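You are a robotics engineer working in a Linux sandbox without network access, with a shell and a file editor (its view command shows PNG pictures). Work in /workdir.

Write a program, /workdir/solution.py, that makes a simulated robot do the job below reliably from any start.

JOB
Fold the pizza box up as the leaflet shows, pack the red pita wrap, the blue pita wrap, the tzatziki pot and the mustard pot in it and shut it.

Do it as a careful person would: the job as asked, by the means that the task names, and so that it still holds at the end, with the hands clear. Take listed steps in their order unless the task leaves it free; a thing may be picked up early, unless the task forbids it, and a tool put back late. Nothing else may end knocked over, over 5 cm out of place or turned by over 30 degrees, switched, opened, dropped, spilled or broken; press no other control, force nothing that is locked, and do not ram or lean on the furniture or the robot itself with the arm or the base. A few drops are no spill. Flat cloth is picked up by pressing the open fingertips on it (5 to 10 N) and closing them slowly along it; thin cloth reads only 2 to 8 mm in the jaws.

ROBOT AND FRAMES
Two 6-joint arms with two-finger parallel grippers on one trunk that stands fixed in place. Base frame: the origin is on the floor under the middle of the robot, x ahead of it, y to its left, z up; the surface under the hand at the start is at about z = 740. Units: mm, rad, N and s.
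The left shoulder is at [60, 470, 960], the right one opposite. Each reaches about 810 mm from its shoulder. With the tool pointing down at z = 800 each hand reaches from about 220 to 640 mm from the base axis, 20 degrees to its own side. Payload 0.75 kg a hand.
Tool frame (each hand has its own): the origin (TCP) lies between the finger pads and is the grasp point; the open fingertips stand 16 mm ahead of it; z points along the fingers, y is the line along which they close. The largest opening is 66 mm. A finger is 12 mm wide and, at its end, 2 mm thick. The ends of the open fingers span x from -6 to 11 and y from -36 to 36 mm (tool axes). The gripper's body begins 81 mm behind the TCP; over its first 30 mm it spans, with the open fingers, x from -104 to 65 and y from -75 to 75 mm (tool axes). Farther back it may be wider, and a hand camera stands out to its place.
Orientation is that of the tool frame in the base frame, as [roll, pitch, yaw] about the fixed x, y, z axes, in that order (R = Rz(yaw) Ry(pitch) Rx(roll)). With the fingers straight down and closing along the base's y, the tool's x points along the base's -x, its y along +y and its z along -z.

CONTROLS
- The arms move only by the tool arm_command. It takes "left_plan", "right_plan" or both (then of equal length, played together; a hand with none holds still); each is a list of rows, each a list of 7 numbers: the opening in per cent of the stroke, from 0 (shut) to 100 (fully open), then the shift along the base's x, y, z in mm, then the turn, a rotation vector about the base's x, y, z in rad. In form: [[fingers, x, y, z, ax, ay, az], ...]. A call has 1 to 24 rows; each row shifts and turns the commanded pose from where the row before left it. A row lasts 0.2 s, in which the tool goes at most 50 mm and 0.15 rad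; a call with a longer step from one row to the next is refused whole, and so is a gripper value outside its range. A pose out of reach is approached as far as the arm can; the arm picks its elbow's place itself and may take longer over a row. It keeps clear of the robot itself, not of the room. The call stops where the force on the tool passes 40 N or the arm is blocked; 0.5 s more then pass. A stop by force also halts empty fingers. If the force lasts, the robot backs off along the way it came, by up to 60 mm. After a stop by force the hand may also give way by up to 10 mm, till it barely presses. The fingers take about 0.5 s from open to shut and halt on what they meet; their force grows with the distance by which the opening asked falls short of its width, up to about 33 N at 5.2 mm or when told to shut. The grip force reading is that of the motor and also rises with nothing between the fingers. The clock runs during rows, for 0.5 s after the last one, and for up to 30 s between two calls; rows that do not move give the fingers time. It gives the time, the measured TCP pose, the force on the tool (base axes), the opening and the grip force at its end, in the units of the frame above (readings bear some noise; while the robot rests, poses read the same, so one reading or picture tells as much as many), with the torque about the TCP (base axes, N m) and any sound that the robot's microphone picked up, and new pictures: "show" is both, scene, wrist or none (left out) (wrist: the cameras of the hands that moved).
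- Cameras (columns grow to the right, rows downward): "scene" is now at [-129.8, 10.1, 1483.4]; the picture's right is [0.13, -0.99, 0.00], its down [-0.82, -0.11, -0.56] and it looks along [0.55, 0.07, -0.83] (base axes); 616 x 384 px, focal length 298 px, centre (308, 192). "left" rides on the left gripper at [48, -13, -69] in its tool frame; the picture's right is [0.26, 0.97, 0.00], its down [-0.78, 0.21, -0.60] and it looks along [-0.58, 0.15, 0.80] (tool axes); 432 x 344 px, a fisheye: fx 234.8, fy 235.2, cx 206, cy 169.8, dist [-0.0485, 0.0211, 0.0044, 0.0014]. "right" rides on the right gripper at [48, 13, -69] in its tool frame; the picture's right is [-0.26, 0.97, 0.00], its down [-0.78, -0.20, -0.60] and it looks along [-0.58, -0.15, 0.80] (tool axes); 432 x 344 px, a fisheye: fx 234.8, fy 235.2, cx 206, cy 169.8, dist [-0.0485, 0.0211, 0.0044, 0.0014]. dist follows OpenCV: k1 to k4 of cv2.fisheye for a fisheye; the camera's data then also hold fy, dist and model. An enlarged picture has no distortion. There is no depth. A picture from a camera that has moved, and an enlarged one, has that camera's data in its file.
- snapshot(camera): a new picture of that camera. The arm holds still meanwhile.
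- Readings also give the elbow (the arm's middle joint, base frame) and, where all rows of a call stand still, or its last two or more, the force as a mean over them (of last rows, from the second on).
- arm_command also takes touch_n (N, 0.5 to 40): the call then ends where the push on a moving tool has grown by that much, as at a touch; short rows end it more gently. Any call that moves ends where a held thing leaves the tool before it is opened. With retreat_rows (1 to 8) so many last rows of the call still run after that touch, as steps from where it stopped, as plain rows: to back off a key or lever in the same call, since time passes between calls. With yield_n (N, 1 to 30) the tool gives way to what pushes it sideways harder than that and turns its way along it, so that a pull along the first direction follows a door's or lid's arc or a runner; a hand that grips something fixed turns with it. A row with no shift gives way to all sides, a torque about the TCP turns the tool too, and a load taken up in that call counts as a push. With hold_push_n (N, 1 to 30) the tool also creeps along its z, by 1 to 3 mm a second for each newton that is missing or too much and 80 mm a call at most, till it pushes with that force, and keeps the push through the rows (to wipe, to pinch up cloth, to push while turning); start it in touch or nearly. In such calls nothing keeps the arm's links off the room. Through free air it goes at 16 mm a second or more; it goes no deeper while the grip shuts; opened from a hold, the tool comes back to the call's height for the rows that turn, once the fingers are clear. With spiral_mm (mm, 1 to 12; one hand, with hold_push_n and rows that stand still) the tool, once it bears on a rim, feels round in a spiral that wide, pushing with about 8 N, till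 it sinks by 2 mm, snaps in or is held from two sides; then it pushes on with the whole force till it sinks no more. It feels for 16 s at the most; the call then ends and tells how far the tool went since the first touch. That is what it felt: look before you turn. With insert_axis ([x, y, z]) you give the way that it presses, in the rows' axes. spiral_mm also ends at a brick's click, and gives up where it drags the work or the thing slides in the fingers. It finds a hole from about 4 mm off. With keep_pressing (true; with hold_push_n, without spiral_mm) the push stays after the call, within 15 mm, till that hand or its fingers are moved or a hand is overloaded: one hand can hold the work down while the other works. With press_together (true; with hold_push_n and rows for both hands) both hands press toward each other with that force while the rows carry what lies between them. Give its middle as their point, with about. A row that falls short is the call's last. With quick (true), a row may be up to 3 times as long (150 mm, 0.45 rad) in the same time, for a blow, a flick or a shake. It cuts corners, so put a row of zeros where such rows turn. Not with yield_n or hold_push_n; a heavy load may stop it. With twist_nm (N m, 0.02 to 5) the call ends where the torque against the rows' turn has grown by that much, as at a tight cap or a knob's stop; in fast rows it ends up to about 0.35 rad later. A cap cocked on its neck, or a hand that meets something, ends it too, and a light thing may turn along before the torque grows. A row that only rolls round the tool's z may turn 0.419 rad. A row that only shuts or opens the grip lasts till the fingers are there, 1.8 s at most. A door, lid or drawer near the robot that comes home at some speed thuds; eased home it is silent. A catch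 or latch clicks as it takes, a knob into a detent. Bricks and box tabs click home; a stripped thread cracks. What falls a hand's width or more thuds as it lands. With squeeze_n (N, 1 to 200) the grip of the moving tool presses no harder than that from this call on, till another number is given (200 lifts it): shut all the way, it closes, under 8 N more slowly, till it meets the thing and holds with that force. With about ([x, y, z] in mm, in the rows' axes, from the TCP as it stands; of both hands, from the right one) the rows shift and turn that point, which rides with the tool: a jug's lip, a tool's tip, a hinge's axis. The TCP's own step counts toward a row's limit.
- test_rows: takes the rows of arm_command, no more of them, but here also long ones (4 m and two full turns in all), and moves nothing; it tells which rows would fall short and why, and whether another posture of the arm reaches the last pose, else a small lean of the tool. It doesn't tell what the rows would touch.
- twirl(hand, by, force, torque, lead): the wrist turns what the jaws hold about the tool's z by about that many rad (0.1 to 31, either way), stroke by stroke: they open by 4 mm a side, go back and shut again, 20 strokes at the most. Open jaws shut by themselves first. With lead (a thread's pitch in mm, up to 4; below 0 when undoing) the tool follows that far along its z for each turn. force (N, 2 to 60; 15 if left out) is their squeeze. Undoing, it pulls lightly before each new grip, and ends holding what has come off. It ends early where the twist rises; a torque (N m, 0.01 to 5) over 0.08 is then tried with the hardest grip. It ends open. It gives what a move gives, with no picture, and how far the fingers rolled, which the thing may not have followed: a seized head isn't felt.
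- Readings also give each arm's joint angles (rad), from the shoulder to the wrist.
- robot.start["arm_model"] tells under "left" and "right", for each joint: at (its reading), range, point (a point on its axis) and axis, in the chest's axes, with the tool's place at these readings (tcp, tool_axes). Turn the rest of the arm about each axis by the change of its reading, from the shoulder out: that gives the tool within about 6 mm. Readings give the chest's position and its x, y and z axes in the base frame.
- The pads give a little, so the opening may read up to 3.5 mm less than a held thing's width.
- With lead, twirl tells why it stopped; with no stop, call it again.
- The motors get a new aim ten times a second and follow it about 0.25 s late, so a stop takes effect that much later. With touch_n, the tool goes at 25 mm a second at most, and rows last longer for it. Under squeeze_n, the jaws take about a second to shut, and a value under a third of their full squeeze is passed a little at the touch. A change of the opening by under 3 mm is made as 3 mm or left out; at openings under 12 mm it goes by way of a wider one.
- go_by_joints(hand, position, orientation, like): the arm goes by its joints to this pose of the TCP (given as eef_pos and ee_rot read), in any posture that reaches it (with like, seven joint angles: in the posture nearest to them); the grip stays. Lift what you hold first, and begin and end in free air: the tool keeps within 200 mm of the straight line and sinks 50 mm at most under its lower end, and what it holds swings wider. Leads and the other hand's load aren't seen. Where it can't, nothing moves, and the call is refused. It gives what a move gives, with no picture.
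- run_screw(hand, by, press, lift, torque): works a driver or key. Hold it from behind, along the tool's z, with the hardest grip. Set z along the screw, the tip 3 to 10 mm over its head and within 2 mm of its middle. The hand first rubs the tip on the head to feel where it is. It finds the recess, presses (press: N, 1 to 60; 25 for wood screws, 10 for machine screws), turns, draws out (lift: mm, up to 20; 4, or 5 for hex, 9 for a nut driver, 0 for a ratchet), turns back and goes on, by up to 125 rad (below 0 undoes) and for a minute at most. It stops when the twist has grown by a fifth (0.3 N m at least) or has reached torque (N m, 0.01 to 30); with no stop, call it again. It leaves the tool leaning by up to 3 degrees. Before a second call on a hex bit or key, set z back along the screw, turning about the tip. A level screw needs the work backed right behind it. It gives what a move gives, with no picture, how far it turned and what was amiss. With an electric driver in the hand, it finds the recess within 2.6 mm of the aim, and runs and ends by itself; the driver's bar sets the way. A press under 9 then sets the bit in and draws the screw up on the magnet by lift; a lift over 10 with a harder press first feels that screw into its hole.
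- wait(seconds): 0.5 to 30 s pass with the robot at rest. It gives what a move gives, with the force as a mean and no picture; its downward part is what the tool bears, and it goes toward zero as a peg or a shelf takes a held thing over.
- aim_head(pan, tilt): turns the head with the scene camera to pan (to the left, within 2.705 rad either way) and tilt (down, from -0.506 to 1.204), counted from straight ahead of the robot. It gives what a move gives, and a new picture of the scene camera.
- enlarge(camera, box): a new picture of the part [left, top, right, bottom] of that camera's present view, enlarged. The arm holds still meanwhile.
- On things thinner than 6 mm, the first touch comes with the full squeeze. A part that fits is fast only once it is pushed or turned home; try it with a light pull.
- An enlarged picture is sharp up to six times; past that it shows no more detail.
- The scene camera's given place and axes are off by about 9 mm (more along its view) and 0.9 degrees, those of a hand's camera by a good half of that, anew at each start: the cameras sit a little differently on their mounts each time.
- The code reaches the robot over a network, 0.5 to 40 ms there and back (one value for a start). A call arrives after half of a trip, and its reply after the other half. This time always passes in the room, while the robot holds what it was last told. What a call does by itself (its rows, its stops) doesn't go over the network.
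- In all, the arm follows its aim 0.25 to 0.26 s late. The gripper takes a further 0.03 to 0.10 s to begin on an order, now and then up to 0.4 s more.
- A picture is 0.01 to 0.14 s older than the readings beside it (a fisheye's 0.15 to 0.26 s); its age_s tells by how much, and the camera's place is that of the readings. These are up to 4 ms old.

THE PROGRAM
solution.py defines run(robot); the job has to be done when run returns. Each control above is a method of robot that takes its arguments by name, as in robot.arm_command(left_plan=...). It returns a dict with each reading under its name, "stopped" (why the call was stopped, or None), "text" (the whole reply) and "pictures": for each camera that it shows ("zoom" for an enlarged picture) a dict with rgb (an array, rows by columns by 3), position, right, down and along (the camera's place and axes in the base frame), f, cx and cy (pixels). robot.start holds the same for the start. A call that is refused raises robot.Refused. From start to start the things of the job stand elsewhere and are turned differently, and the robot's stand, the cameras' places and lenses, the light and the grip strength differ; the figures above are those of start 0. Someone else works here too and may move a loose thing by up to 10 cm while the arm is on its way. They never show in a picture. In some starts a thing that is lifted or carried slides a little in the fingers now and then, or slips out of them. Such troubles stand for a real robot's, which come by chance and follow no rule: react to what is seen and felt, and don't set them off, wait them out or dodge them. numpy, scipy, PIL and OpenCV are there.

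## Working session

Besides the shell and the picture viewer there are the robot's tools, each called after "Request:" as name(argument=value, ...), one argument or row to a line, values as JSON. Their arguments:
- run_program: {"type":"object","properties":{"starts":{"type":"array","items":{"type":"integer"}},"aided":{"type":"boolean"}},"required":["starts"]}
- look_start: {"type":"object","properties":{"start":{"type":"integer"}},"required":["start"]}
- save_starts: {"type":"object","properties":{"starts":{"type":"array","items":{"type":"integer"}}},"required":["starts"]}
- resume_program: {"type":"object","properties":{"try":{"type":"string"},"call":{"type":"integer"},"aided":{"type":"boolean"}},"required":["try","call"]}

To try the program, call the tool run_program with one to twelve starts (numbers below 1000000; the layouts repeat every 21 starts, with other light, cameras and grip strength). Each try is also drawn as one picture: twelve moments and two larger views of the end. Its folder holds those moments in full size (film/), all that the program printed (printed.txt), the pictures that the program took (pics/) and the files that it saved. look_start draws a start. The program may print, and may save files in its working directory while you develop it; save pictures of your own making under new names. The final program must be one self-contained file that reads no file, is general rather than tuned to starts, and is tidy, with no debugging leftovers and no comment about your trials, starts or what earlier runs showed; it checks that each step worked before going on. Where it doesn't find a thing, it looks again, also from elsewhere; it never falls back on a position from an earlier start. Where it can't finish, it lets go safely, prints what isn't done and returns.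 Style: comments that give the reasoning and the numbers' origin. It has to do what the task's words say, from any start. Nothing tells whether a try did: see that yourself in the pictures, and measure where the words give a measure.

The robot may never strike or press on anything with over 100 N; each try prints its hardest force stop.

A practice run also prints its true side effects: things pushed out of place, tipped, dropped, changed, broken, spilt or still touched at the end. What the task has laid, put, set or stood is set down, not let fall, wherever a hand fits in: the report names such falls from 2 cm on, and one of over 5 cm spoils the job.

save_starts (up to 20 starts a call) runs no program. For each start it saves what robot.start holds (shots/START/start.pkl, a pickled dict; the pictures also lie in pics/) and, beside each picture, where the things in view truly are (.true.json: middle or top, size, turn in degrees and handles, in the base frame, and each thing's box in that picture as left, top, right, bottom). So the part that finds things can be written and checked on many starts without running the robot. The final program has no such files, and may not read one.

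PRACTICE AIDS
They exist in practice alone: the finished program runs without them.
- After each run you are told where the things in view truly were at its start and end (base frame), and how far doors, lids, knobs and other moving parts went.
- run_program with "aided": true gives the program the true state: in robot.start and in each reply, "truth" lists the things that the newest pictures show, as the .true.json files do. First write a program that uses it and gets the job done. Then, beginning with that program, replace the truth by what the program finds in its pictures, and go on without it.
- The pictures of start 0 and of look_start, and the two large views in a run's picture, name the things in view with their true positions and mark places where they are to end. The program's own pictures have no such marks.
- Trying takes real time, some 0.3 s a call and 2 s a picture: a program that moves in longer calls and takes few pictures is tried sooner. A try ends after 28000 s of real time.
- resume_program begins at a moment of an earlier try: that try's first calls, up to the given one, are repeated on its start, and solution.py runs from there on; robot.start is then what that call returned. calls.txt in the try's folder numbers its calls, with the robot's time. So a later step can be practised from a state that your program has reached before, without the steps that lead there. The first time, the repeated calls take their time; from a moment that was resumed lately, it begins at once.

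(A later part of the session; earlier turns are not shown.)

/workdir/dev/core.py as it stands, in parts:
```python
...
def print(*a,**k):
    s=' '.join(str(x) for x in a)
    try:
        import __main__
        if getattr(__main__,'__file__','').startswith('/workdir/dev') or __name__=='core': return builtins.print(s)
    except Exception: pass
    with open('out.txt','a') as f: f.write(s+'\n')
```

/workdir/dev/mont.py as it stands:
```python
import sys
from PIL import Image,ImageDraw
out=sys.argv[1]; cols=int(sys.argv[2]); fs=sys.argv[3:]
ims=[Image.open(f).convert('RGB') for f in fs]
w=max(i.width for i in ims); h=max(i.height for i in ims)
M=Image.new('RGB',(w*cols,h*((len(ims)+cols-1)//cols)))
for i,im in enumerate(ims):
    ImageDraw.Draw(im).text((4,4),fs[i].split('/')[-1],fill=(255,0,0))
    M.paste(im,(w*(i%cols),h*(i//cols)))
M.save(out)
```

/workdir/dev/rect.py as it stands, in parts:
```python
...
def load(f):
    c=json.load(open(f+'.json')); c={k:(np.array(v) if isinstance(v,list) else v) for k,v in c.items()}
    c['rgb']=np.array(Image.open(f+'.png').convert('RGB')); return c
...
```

View /workdir/v/a.png

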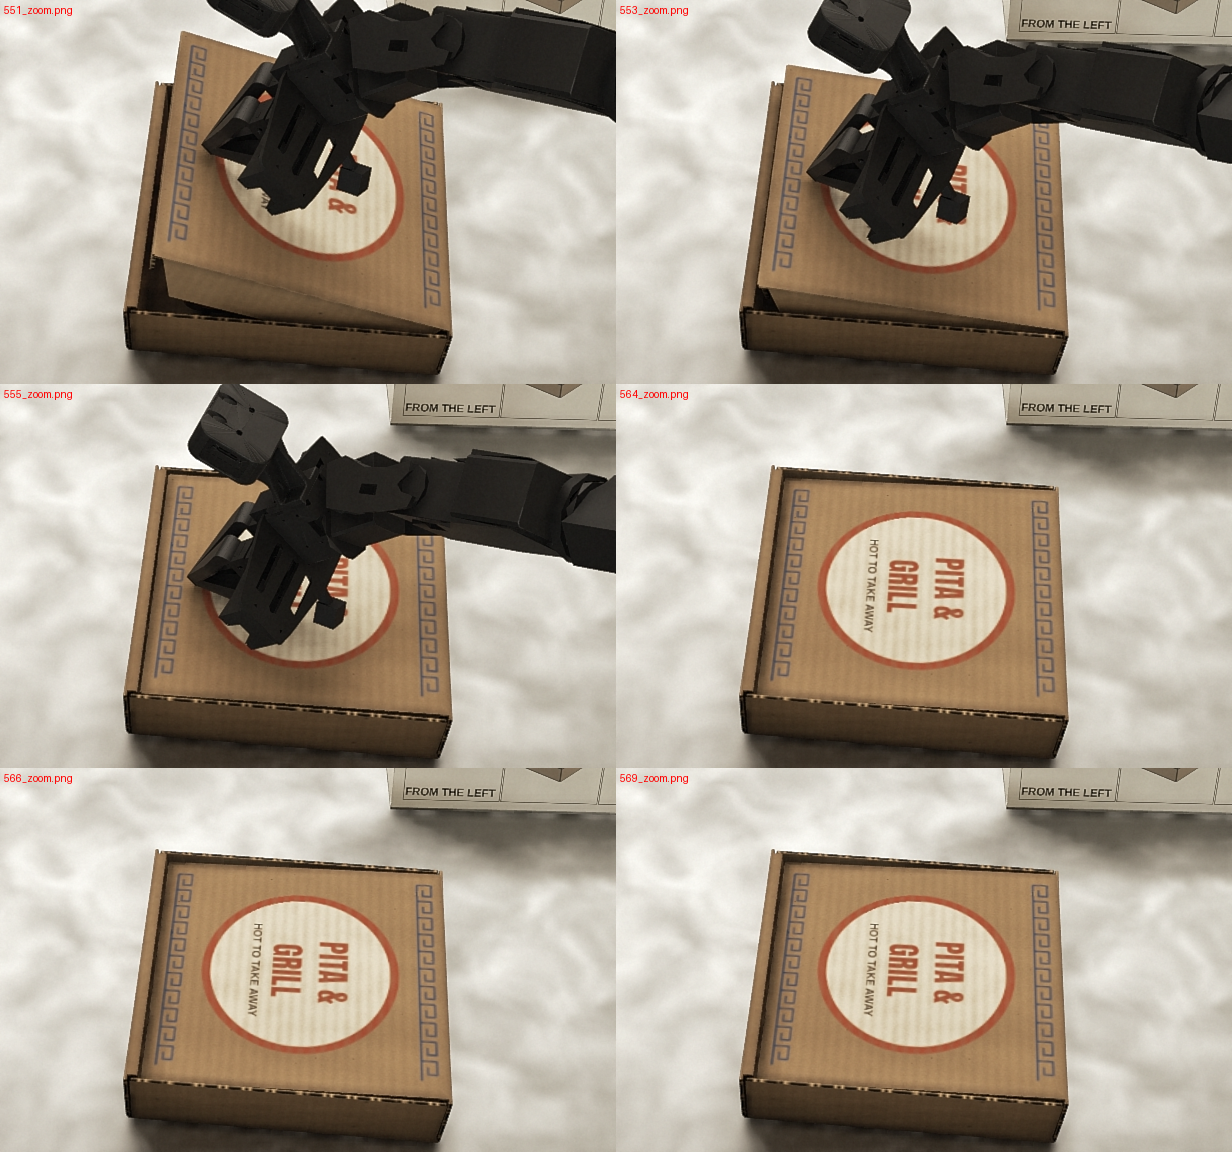

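```bash
cd /workdir; cat dev/fit0.py dev/cal1.py dev/lay.py; ls shots/0 shots/0/pics; for d in runs/*; do echo -n "$(basename $d):$(ls $d/pics | wc -l) "; done; du -sh runs; df -h . | tail -1
```

```text
from core import *
from scipy.ndimage import map_coordinates
HALF=[(0,211),(40,211),(41,214),(73,214),(74,211),(96.5,211),(99.8,157.5),(103,157.5),(105,164.5),(140.5,164.5),(149.7,144),(149.7,105),(151.2,105),(151.2,-105),(149.7,-105),(149.7,-141),(140.5,-161),(104.5,-161),(103,-157.3),(98.3,-157.3),(98.3,-163),(108,-167),(119,-178),(129,-193),(136.7,-208),(136.7,-337.5),(98.3,-352),(98.3,-360.3),(91.5,-360.3),(80.5,-400.5),(0,-400.5)]
OUT=A(HALF+[(-x,y) for x,y in HALF[-2:0:-1]])
def samples(poly,step,closed=True,minlen=10):
    P=[];T=[];I=[]
    for i in range(len(poly)-(not closed)):
        a,b=poly[i],poly[(i+1)%len(poly)]; L=np.linalg.norm(b-a)
        if L<minlen: continue
        n=max(1,int(L/step))
        for k in range(n): P.append(a+(b-a)*(k+.5)/n); T.append((b-a)/L); I.append(i)
    return A(P),A(T),np.array(I)
P2,T2,IDX=samples(OUT,5); N2=np.c_[-T2[:,1],T2[:,0]]   # outward (polygon is clockwise)
EP=np.c_[P2,np.full(len(P2),3.2)]; EN=np.c_[N2,0*P2[:,0]]; ET=np.c_[T2,0*P2[:,0]]
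CRE=[((101.5,100),(101.5,-100)),((-101.5,100),(-101.5,-100)),((-98,-106.5),(98,-106.5)),((-94,-155.6),(94,-155.6)),((97,-170),(97,-350)),((-97,-170),(-97,-350)),((-88,-358.6),(88,-358.6)),((-34,106.5),(34,106.5)),((-96,159),(96,159))]
cp=[samples(A(c),8,False) for c in CRE]; CP=np.vstack([c[0] for c in cp]); CT=np.vstack([c[1] for c in cp])
CP=np.c_[CP,np.full(len(CP),3.2)]; CT=np.c_[CT,0*CT[:,0]]
def feats(c):
    f=cv2.GaussianBlur(c['rgb'].astype('f'),(0,0),0.8); l=f.mean(2)
    br=(f[...,0]-f[...,2]); ch=br/(f[...,0]+f[...,2]+10)
    card=(ch>0.17)&(l>50); lv=np.median(br[card]) if card.any() else 60; ll=np.median(l[card]) if card.any() else 100
    dark=cv2.morphologyEx((l<0.42*ll).astype('u1'),cv2.MORPH_OPEN,np.ones((4,4),'u1'))
    return br/lv,np.log(l+5),cv2.dilate(dark,np.ones((7,7),'u1'))
def measure(c,F,R,t,w,Bw):
    br,lg,dark=F; out=[]; H,W=br.shape; s=np.arange(-w-4,w+4.1,.5)
    for kind,(P,T) in enumerate(((EP,ET),(CP,CT))):
        if kind and w>8: continue
        Pw=P@Bw[1].T+Bw[0]; u=project(c,Pw,R,t); tt=project(c,Pw+T@Bw[1].T,R,t)-u; sc=np.linalg.norm(tt,axis=1); tt/=sc[:,None]
        n=np.c_[tt[:,1],-tt[:,0]]
        ok=(u[:,0]>3)&(u[:,1]>3)&(u[:,0]<W-4)&(u[:,1]<H-4)&(((Pw-t)@R)[:,2]>0)
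        xy=u[:,None]+s[None,:,None]*n[:,None]
        g=lambda im,o=1: map_coordinates(im,[xy[...,1],xy[...,0]],order=o,mode='nearest')
        bad=g(dark,0)>0
        if kind==0:
            v=g(br); k=3; d=np.zeros_like(v); d[:,k:-k]=v[:,:-2*k]-v[:,2*k:]; thr=0.3
        else:
            v=sum(map_coordinates(lg,[xy[...,1]+j*tt[:,1:],xy[...,0]+j*tt[:,:1]],order=1,mode='nearest') for j in (-3,-1.5,0,1.5,3))/5
            k=8; d=np.zeros_like(v); d[:,k:-k]=np.minimum(v[:,:-2*k],v[:,2*k:])*.5+.25*(v[:,:-2*k]+v[:,2*k:])-v[:,k:-k]; thr=0.035
        d[bad]=0; d[:,np.abs(s)>w]=0
        j=np.clip((d*(1-.4*(s/w)**2)).argmax(1),1,len(s)-2); i=np.arange(len(j))
        a,b,e=d[i,j-1],d[i,j],d[i,j+1]; off=s[j]+.5*np.clip(.5*(a-e)/(a-2*b+e-1e-9),-1,1)
        ok&=(b>thr)&(a>0)&(e>0)&~bad[:,len(s)//2]
        out.append((P[ok],(u+off[:,None]*n)[ok],n[ok],np.full(ok.sum(),1. if kind==0 else .5),np.where(ok)[0]+kind*10000))
    return [np.concatenate(x) for x in zip(*out)]
def fitcam(c,Bw,R=None,t=None,ws=(30,30,22,15,10,7,5,3,3)):
    F=feats(c); R0=cam_axes(c) if R is None else R; t0=c['position'] if t is None else t; x=np.zeros(6)
    S=A(15,15,15,.07,.07,.07)
    for w in ws:
        P,U,N,wt,ids=measure(c,F,rexp(x[3:])@R0,t0+x[:3],w,Bw); Pw=P@Bw[1].T+Bw[0]
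        res=lambda x:((project(c,Pw,rexp(x[3:])@R0,t0+x[:3])-U)*N).sum(1)
        for it in range(5):
            r=res(x); J=np.stack([(res(x+np.eye(6)[k]*S*1e-3)-r)/1e-3 for k in range(6)],1)
            sg=max(.5,w/5); W=wt/(1+(r/sg)**2)/sg**2/4
            Hh=J.T@(J*W[:,None])+np.eye(6); x=x-S*np.linalg.solve(Hh,J.T@(W*r)+x/S)
    r=res(x)
    return dict(R=rexp(x[3:])@R0,t=t0+x[:3],x=x,n=len(r),rms=np.median(np.abs(r)),sd=S*np.sqrt(np.diag(np.linalg.inv(Hh))),U=U,r=r,ids=ids,P=P,N=N)
def draw(c,Bw,R,t,U=None):
    im=c['rgb'].copy()
    for u in project(c,np.vstack([EP,CP])@Bw[1].T+Bw[0],R,t): 
        if np.abs(u).max()<2000: cv2.circle(im,tuple(np.round(u).astype(int)),1,(0,0,255),-1)
    if U is not None:
        for u in U: im[int(np.clip(round(u[1]),0,im.shape[0]-1)),int(np.clip(round(u[0]),0,im.shape[1]-1))]=(0,255,0)
    return im
def montage(ims,cols,f):
    from PIL import Image
    w=max(i.shape[1] for i in ims); h=max(i.shape[0] for i in ims); M=np.zeros((h*((len(ims)+cols-1)//cols),w*cols,3),'u1')
    for i,im in enumerate(ims): M[h*(i//cols):h*(i//cols)+im.shape[0],w*(i%cols):w*(i%cols)+im.shape[1]]=im
    Image.fromarray(M).save(f)
if __name__=='__main__':
    data={}
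    for st in [17,4,25]:
        log=pickle.load(open(f'/workdir/runs/005_start{st}/log.pkl','rb'))
        Bw=true_box(json.load(open(f'/workdir/shots/{st}/pics/000_scene.true.json'))['things']); ims=[]; data[st]=[]
        for e in log:
            for h,c in e['r'].get('pictures',{}).items():
                if h not in SIDE: continue
                f=fitcam(c,Bw); r=e['r']; p=A(r[h+'_eef_pos']); R=Rot.from_euler('xyz',r[h+'_ee_rot']).as_matrix()
                dR=rexp(f['x'][3:]); dp=f['t']+dR@(p-c['position'])-p
                data[st].append((h,r,c,f,Bw))
                if st==17: print(h[0],f['n'],round(f['rms'],2),'dp',dp,'dw tool',R.T@deg(f['x'][3:]),'sd',f['sd'][:3].max().round(1),'q',deg(np.delete(r[h+'_joint angles'],2)).round())
                ims.append(draw(c,Bw,f['R'],f['t'],f['U']))
        if st==17: montage(ims[:4]+ims[16:20],4,'/workdir/v/a.png')
    pickle.dump(data,open('/workdir/dev/cal.pkl','wb'))
from fit0 import *
from scipy.optimize import least_squares
data=pickle.load(open('cal.pkl','rb'))
np.set_printoptions(precision=2)
def grav(h,q):
    p,R,J,(p0,p1,p2)=fk(h,q,True); ax=J[3:].T; pt=[p0,p0,p1,p2,p2,p2]
    ms=[((p0+p1)/2,.8,2),((p1+p2)/2,.8,4),(p2+(p-p2)*.45+R[:,0]*-8,.8,6)]
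    return A([sum(m*9.81*np.cross(x-pt[i],[0,0,-1])@ax[i] for x,m,k in ms if i<k)/1000 for i in range(6)])
for mode in [0,1]:
  for st in data:
    for h in SIDE:
        D=[d for d in data[st] if d[0]==h and d[3]['rms']<.6 and d[3]['sd'][:3].max()<2.5]
        def pred(x,d):
            _,r,c,f,Bw=d; q=np.delete(A(r[h+'_joint angles']),2); p=A(r[h+'_eef_pos']); R=Rot.from_euler('xyz',r[h+'_ee_rot']).as_matrix()
            J=fk(h,q,True)[2]; dq=rad(x[:6]+mode*x[12:18]*grav(h,q)); e=J@dq
            cl=R.T@(c['position']-p); cR=R.T@cam_axes(c)
            p=p+e[:3]; R=rexp(e[3:])@R
            return p+R@(cl+x[6:9])+A(x[18],x[19],0),R@rexp(rad(x[9:12]))@cR
        def res(x):
            o=[]
            for d in D:
                t,R=pred(x,d); f=d[3]; Pw=f['P']@d[4][1].T+d[4][0]
                o.append(((project(d[2],Pw,R,t)-f['U'])*f['N']).sum(1)[np.abs(f['r'])<1]/4)
            return np.r_[np.concatenate(o),x[:6]/3,x[6:9]/3,x[9:12]/.5,x[12:18]/A(1,1,1,2,2,2),x[18:]/1]
        s=least_squares(res,np.zeros(20),loss='soft_l1'); x=s.x
        E=[]
        for d in D:
            t,R=pred(x,d); f=d[3]; tip=d[2]['position']; pl=cam_axes(d[2]).T@(A(d[1][h+'_eef_pos'])-tip)
            E.append(np.r_[t+R@pl-f['t']-f['R']@pl,deg(rlog(R@f['R'].T))])
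        print(mode,st,h[0],len(D),'off',x[:6],'cam',x[6:12],'g',x[13:17],'rms',np.sqrt((A(E)**2).mean(0)))
from fit0 import *
import glob
L={}
for st in range(40):
    for f in glob.glob(f'/workdir/shots/{st}/pics/*.true.json'):
        for t in json.load(open(f))['things']: L.setdefault(st%21,{}).setdefault(t['name'],t)
pickle.dump(L,open('lay.pkl','wb'))
ims=[]
for k in range(21):
    im=np.full((330,470,3),255,'u1'); P=lambda p:tuple(np.round([235-p[1]/3,330-(p[0]-0)/3]).astype(int))
    d=L[k]; b=d['pizza box']; R=Rz(rad(b['yaw']-180))[:2,:2]; c=A(b['centre'][:2])
    cv2.polylines(im,[np.array([P(c+R@p) for p in OUT])],True,(160,110,50),1)
    for n,col in (('red pita wrap',(220,0,0)),('blue pita wrap',(0,0,220)),('tzatziki pot',(0,160,0)),('mustard pot',(220,190,0))):
        if n not in d: continue
        t=d[n]; cc=A(t['centre'][:2]); Rr=Rz(rad(t['yaw']))[:2,:2]
        if 'pot' in n: cv2.circle(im,P(cc),9,col,-1)
        else: cv2.fillPoly(im,[np.array([P(cc+Rr@A(a*22,b_*68)) for a,b_ in((1,1),(1,-1),(-1,-1),(-1,1))])],col)
    for n in d:
        if 'leaflet' in n: 
            t=d[n]; cc=A(t['centre'][:2]); Rr=Rz(rad(t['yaw']))[:2,:2]; s=t['size']
            cv2.polylines(im,[np.array([P(cc+Rr@A(a*s[0]/2,b_*s[1]/2)) for a,b_ in((1,1),(1,-1),(-1,-1),(-1,1))])],True,(0,0,0),1)
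    for s in (1,-1): cv2.circle(im,P((60,470*s)),4,(0,0,0),-1); cv2.circle(im,P((60,470*s)),200,(200,200,200),1)
    cv2.line(im,P((165,-700)),P((165,700)),(0,0,0),1)
    cv2.putText(im,f"{k}: {c} {(b['yaw'])%360-180:.0f}",(5,15),0,.5,(0,0,0)); ims.append(im)
    print(k,c,b['yaw']%360-180,[ (n[:4],d[n]['centre'][:2]) for n in d if 'box' not in n])
montage(ims,4,'/workdir/v/a.png')
shots/0:
pics
start.pkl

shots/0/pics:
000_left.json
000_left.png
000_left.true.json
000_right.json
000_right.png
000_right.true.json
000_scene.json
000_scene.png
000_scene.true.json
003_start4:30 004_start4:30 005_start17:74 005_start25:74 005_start4:74 006_start4:6 007_start4:58 008_start4:50 009_start13:6 010_start4:48 011_start4:56 012_start4:56 013_start4:46 014_start4:40 015_start4:44 016_start4:46 017_start4:36 018_start4:62 019_start4:88 020_start4:44 021_start4:80 022_start4:78 023_start4:80 024_start4:44 025_start4:44 026_start4:54 027_start4:42 028_start4:16 029_start17:6 029_start30:6 029_start4:6 030_start4:6 031_start4:34 032_start4:60 033_start4:14 034_start4:20 035_start4:76 036_start4:106 037_start4:112 038_start4:100 039_start4:76 040_start4:76 041_start4:76 042_start4:40 043_start4:10 044_start4:86 045_start4:96 046_start4:40 047_start4:38 048_start4:70 049_start4:66 050_start4:60 051_start4:16 052_start4:18 053_start4:24 054_start4:68 055_start4:32 056_start4:34 057_start4:100 058_start4:38 059_start4:84 1.4G	runs
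/dev/vda        252G  2.9G   79G   4% /
```

```bash
cd /workdir; python3 - <<'E'
import cv2,numpy as np,glob
ims=[]
for s in range(21):
    f=glob.glob(f'shots/{s}/pics/*scene.png')[0]; im=cv2.imread(f); im=cv2.resize(im,(410,256),interpolation=cv2.INTER_AREA); cv2.putText(im,str(s),(5,20),0,.7,(0,0,255),2); ims.append(im)
ims+=[0*ims[0]]*3
cv2.imwrite('v/a.png',np.vstack([np.hstack(ims[i:i+4]) for i in range(0,24,4)]))
E
```

```text
(no output)
```

View /workdir/v/a.png

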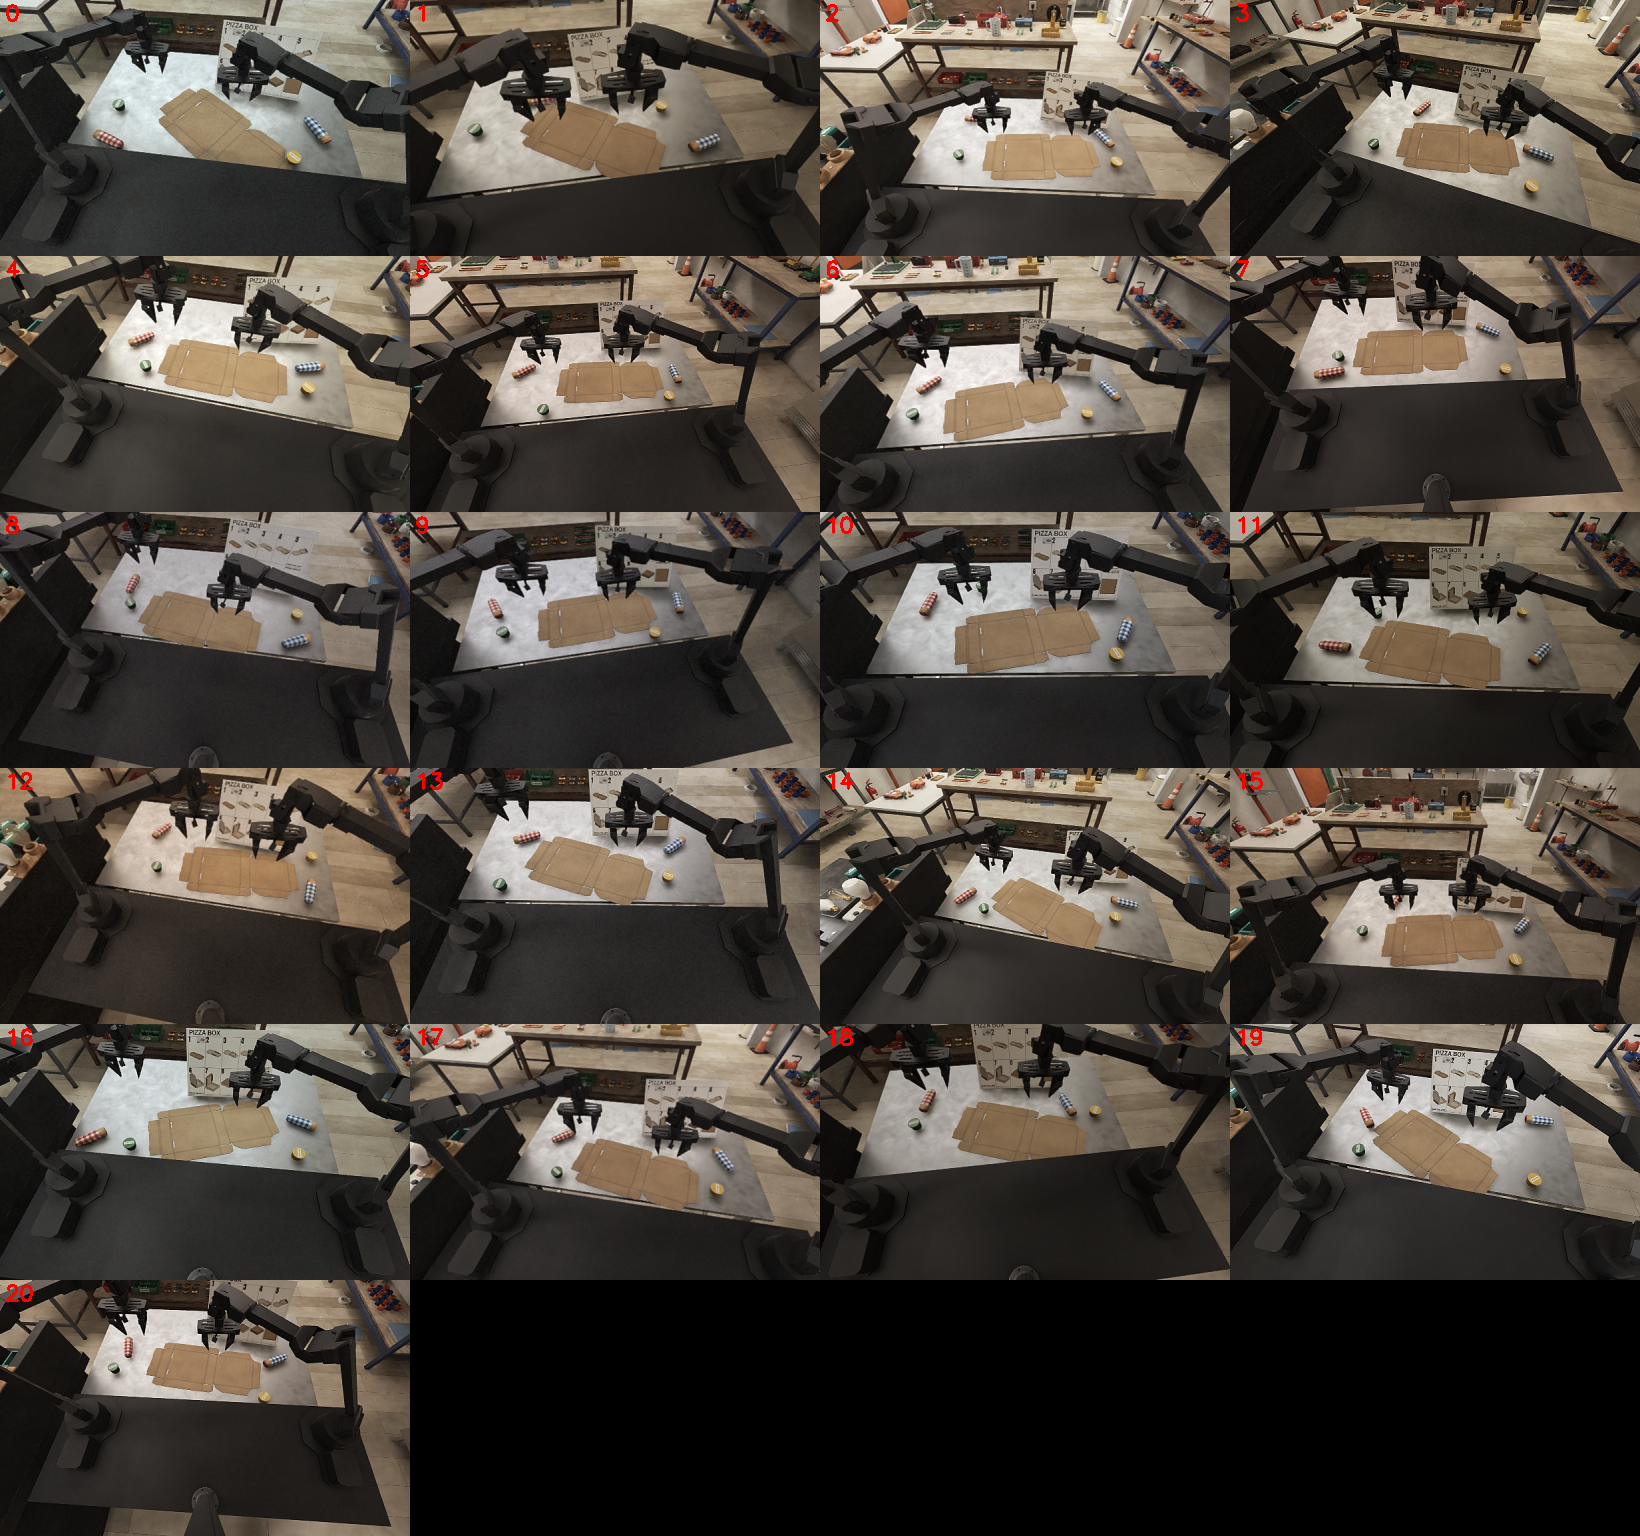

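```bash
cd /workdir/dev; python3 cal1.py | head -6; python3 - <<'E'
import pickle,numpy as np
np.set_printoptions(precision=2,suppress=True,linewidth=200)
L=pickle.load(open('lay.pkl','rb'))
for k in range(0,40,3):
    s=pickle.load(open(f'../shots/{k}/start.pkl','rb')); c=s['pictures']['scene']; l=s['pictures']['left']
    print(k,np.array(c['position']),round(c['f']),c['cx'],c['cy'],s['head pan, tilt'] if 'head pan, tilt' in s else '',L[k%21]['pizza box']['centre'],round(l['f']),l['cx'],l['cy'],s['left_eef_pos'],s['right_eef_pos'],s['chest']['position'] if 'chest' in s else '')
print([k for k in s])
E
cat e1.py | head -30; ls ../runs/005_start17/pics | head -20
```

```text
0 17 l 16 off [-1.08 -0.09 -0.    3.89  0.13 -0.15] cam [-3.91  0.04  4.64 -0.   -0.03 -0.  ] g [-0.  0. -0. -0.] rms [1.11 0.88 0.64 0.26 0.29 0.2 ]
0 17 r 16 off [-0.57  0.05 -0.52  1.75  1.04 -1.37] cam [-2.3   0.17  0.97  0.11 -0.04 -0.09] g [ 0. -0.  0.  0.] rms [0.74 0.9  1.13 0.23 0.25 0.18]
0 4 l 16 off [ 0.05 -0.2   0.56 -0.54  0.01  1.47] cam [-4.11 -1.48 -6.88 -0.24  0.    0.01] g [ 0.  0. -0.  0.] rms [1.08 1.43 0.75 0.19 0.39 0.21]
0 4 r 16 off [ 0.05  0.14 -0.35 -0.14 -1.25  0.32] cam [ 2.   -0.28  0.26 -0.07 -0.86  0.05] g [-0. -0. -0.  0.] rms [0.46 0.78 0.55 0.15 0.16 0.1 ]
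0 25 l 16 off [ 0.02 -0.17  0.53 -0.56  0.02  1.53] cam [ 1.85 -2.64 -7.75 -0.37 -0.33  0.  ] g [ 0.  0. -0.  0.] rms [1.02 1.11 0.58 0.17 0.38 0.18]
0 25 r 16 off [ 0.06  0.13 -0.39 -0.19 -1.23  0.37] cam [ 2.72 -2.67  0.26 -0.4  -0.51  0.1 ] g [ 0.  0. -0.  0.] rms [0.55 0.78 0.6  0.16 0.17 0.09]
0 [-129.8   10.1 1483.4] 298 308.0 192.0 [0.131, 0.983] [401.0, 93.0, 741.0] 235 206.0 169.8 [465.3, 303.0, 966.6] [351.7, -36.8, 980.9] 
3 [-124.6   27.5 1494.6] 263 308.0 192.0 [0.323, 0.846] [416.0, 186.0, 741.0] 235 206.0 169.8 [371.8, 351.4, 1062.1] [349.5, -54.4, 993.7] 
6 [-120.    -5.3 1495. ] 277 308.0 192.0 [-0.061, 0.841] [413.0, 148.0, 741.0] 235 206.0 169.8 [386.1, 283.8, 1070.7] [337.9, -104.8, 1007.7] 
9 [-135.3  -12.9 1478.3] 263 308.0 192.0 [-0.176, 1.049] [440.0, 49.0, 741.0] 235 206.0 169.8 [371.6, 192.4, 1011.8] [332.5, -121.6, 985.3] 
12 [-135.1   12.2 1478.4] 262 308.0 192.0 [0.168, 1.049] [438.0, 43.0, 741.0] 235 206.0 169.8 [325.7, 139.8, 1059.9] [271.4, -102.4, 1061.4] 
15 [-114.5    4.9 1503.8] 246 308.0 192.0 [0.052, 0.744] [387.0, 89.0, 741.0] 235 206.0 169.8 [380.3, 174.0, 975.9] [343.7, -85.9, 1018.9] 
18 [-136.2   -8.2 1476.8] 282 308.0 192.0 [-0.115, 1.07] [397.0, 43.0, 741.0] 235 206.0 169.8 [360.3, 213.6, 1063.5] [333.4, -119.5, 1017.7] 
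21 [-134.5   -0.4 1478. ] 266 308.0 192.0 [-0.005, 1.054] [401.0, 93.0, 741.0] 235 206.0 169.8 [338.1, 287.7, 1016.2] [288.6, -26.7, 1018.1] 
24 [-129.3   17.  1485.3] 247 308.0 192.0 [0.216, 0.958] [416.0, 186.0, 741.0] 235 206.0 169.8 [339.5, 245.2, 1076.1] [289.0, -20.0, 1006.7] 
27 [-118.1   -4.4 1496.7] 238 308.0 192.0 [-0.049, 0.817] [413.0, 148.0, 741.0] 235 206.0 169.8 [398.6, 299.2, 1046.2] [339.8, -98.3, 976.0] 
30 [-126.5    0.9 1486.3] 294 308.0 192.0 [0.012, 0.944] [440.0, 49.0, 741.0] 235 206.0 169.8 [368.6, 197.6, 1021.7] [272.3, -99.8, 1073.6] 
33 [-113.3   -1.7 1497.6] 287 308.0 192.0 [-0.017, 0.78] [438.0, 43.0, 741.0] 235 206.0 169.8 [420.2, 207.0, 977.3] [332.9, -121.0, 1037.7] 
36 [-134.5    2.8 1478. ] 306 308.0 192.0 [0.038, 1.054] [387.0, 89.0, 741.0] 235 206.0 169.8 [362.6, 209.3, 1059.4] [330.5, -127.6, 1027.4] 
39 [-131.6  -13.7 1482.1] 234 308.0 192.0 [-0.18, 0.998] [397.0, 43.0, 741.0] 235 206.0 169.8 [354.7, 221.7, 1013.9] [332.0, -124.1, 1048.7] 
['stopped', 'text', 'time_s', 'left_eef_pos', 'left_ee_rot', 'left_wrist_force', 'left_wrist_torque', 'left_finger_gap', 'left_grip_force', 'left_joint angles', 'left_elbow', 'right_eef_pos', 'right_ee_rot', 'right_wrist_force', 'right_wrist_torque', 'right_finger_gap', 'right_grip_force', 'right_joint angles', 'right_elbow', 'chest position', 'chest axes', 'head pan, tilt', 'pictures', 'arm_model']
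def run(robot):
    g=Rig(robot)
    c,B=true_box(robot.start['truth'])
    park={'left':A(330,520,1000),'right':A(330,-480,1000)}
    D=frame([0,0,-1],x=[-1,0,0])
    g.move(left=(park['left'],D,100),right=(park['right'],D,100),step=45)
    g.aim(0.0,0.9); g.zoom(c+B@A(0,-95,0),130)
    rng=np.random.default_rng(1)
    for h in SIDE:
        n=0
        while n<16:
            p=c+B@A(rng.uniform(-150,60),rng.uniform(-60,200) if h=='left' else rng.uniform(-300,60),rng.uniform(60,170))
            out=unit((p-A(60,470*SIDE[h],0))*A(1,1,0)); side=np.cross([0,0,1],out)
            z=A(0,0,-1)+out*rng.uniform(-0.1,0.9)+side*rng.uniform(-.5,.5)
            R=frame(z,x=-out)@Rz(rng.uniform(-1.6,1.6))
            q=ik(h,p,R)
            if q is None or (q<QLO+.1).any() or (q>QHI-.1).any() or q[2]<0.6 or q[4]<0.35: continue
            look=R@A(-.58,0,.8)
            if look[2]>-0.5: continue
            hit=B.T@(p+look*(p[2]+50-740)/-look[2]-c)
            if abs(hit[0])>150 or not -380<hit[1]<200: continue
            n+=1
            g.move(**{h:(p,R,[100,60,30,0][n%4])},step=40); g.move(**{h:[(None,None,None)]*2},show='wrist'); g.say('pose',h)
        g.move(**{h:[(g.cp[h]+A(0,0,60),None,100),(park[h],D,100)]},step=45)
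    g.save()
000_left.json
000_left.png
000_right.json
000_right.png
000_scene.json
000_scene.png
002_scene.json
002_scene.png
003_zoom.json
003_zoom.png
005_left.json
005_left.png
008_left.json
008_left.png
010_left.json
010_left.png
013_left.json
013_left.png
015_left.json
015_left.png
```

```bash
cd /workdir; python3 dev/mont.py v/a.png 3 $(ls runs/005_start17/pics/*left.png | sed -n '2p;5p;9p') $(ls runs/005_start17/pics/*right.png | sed -n '2p;5p;9p')
```

```text
(no output)
```

View /workdir/v/a.png

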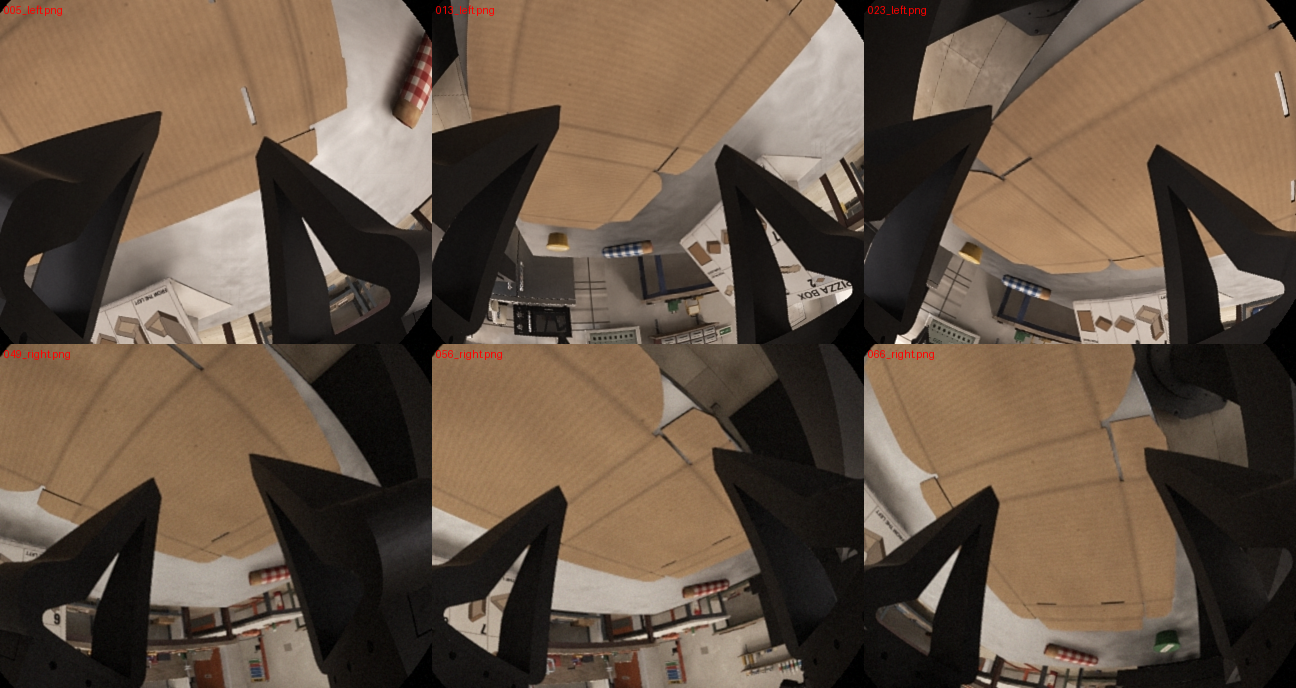

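```bash
cd /workdir; for r in 041 049 050 056 057; do ls runs/${r}_start4/pics/*zoom.png | wc -l; done; python3 dev/mont.py v/a.png 2 $(ls runs/041_start4/pics/*zoom.png | tail -1) $(ls runs/049_start4/pics/*zoom.png | tail -6 | head -1) $(ls runs/050_start4/pics/*zoom.png | tail -2 | head -1) $(ls runs/056_start4/pics/*zoom.png | tail -1) $(ls runs/057_start4/pics/*zoom.png | tail -6 | head -1) $(ls runs/057_start4/pics/*zoom.png | tail -1)
```

```text
9
11
9
4
15
```

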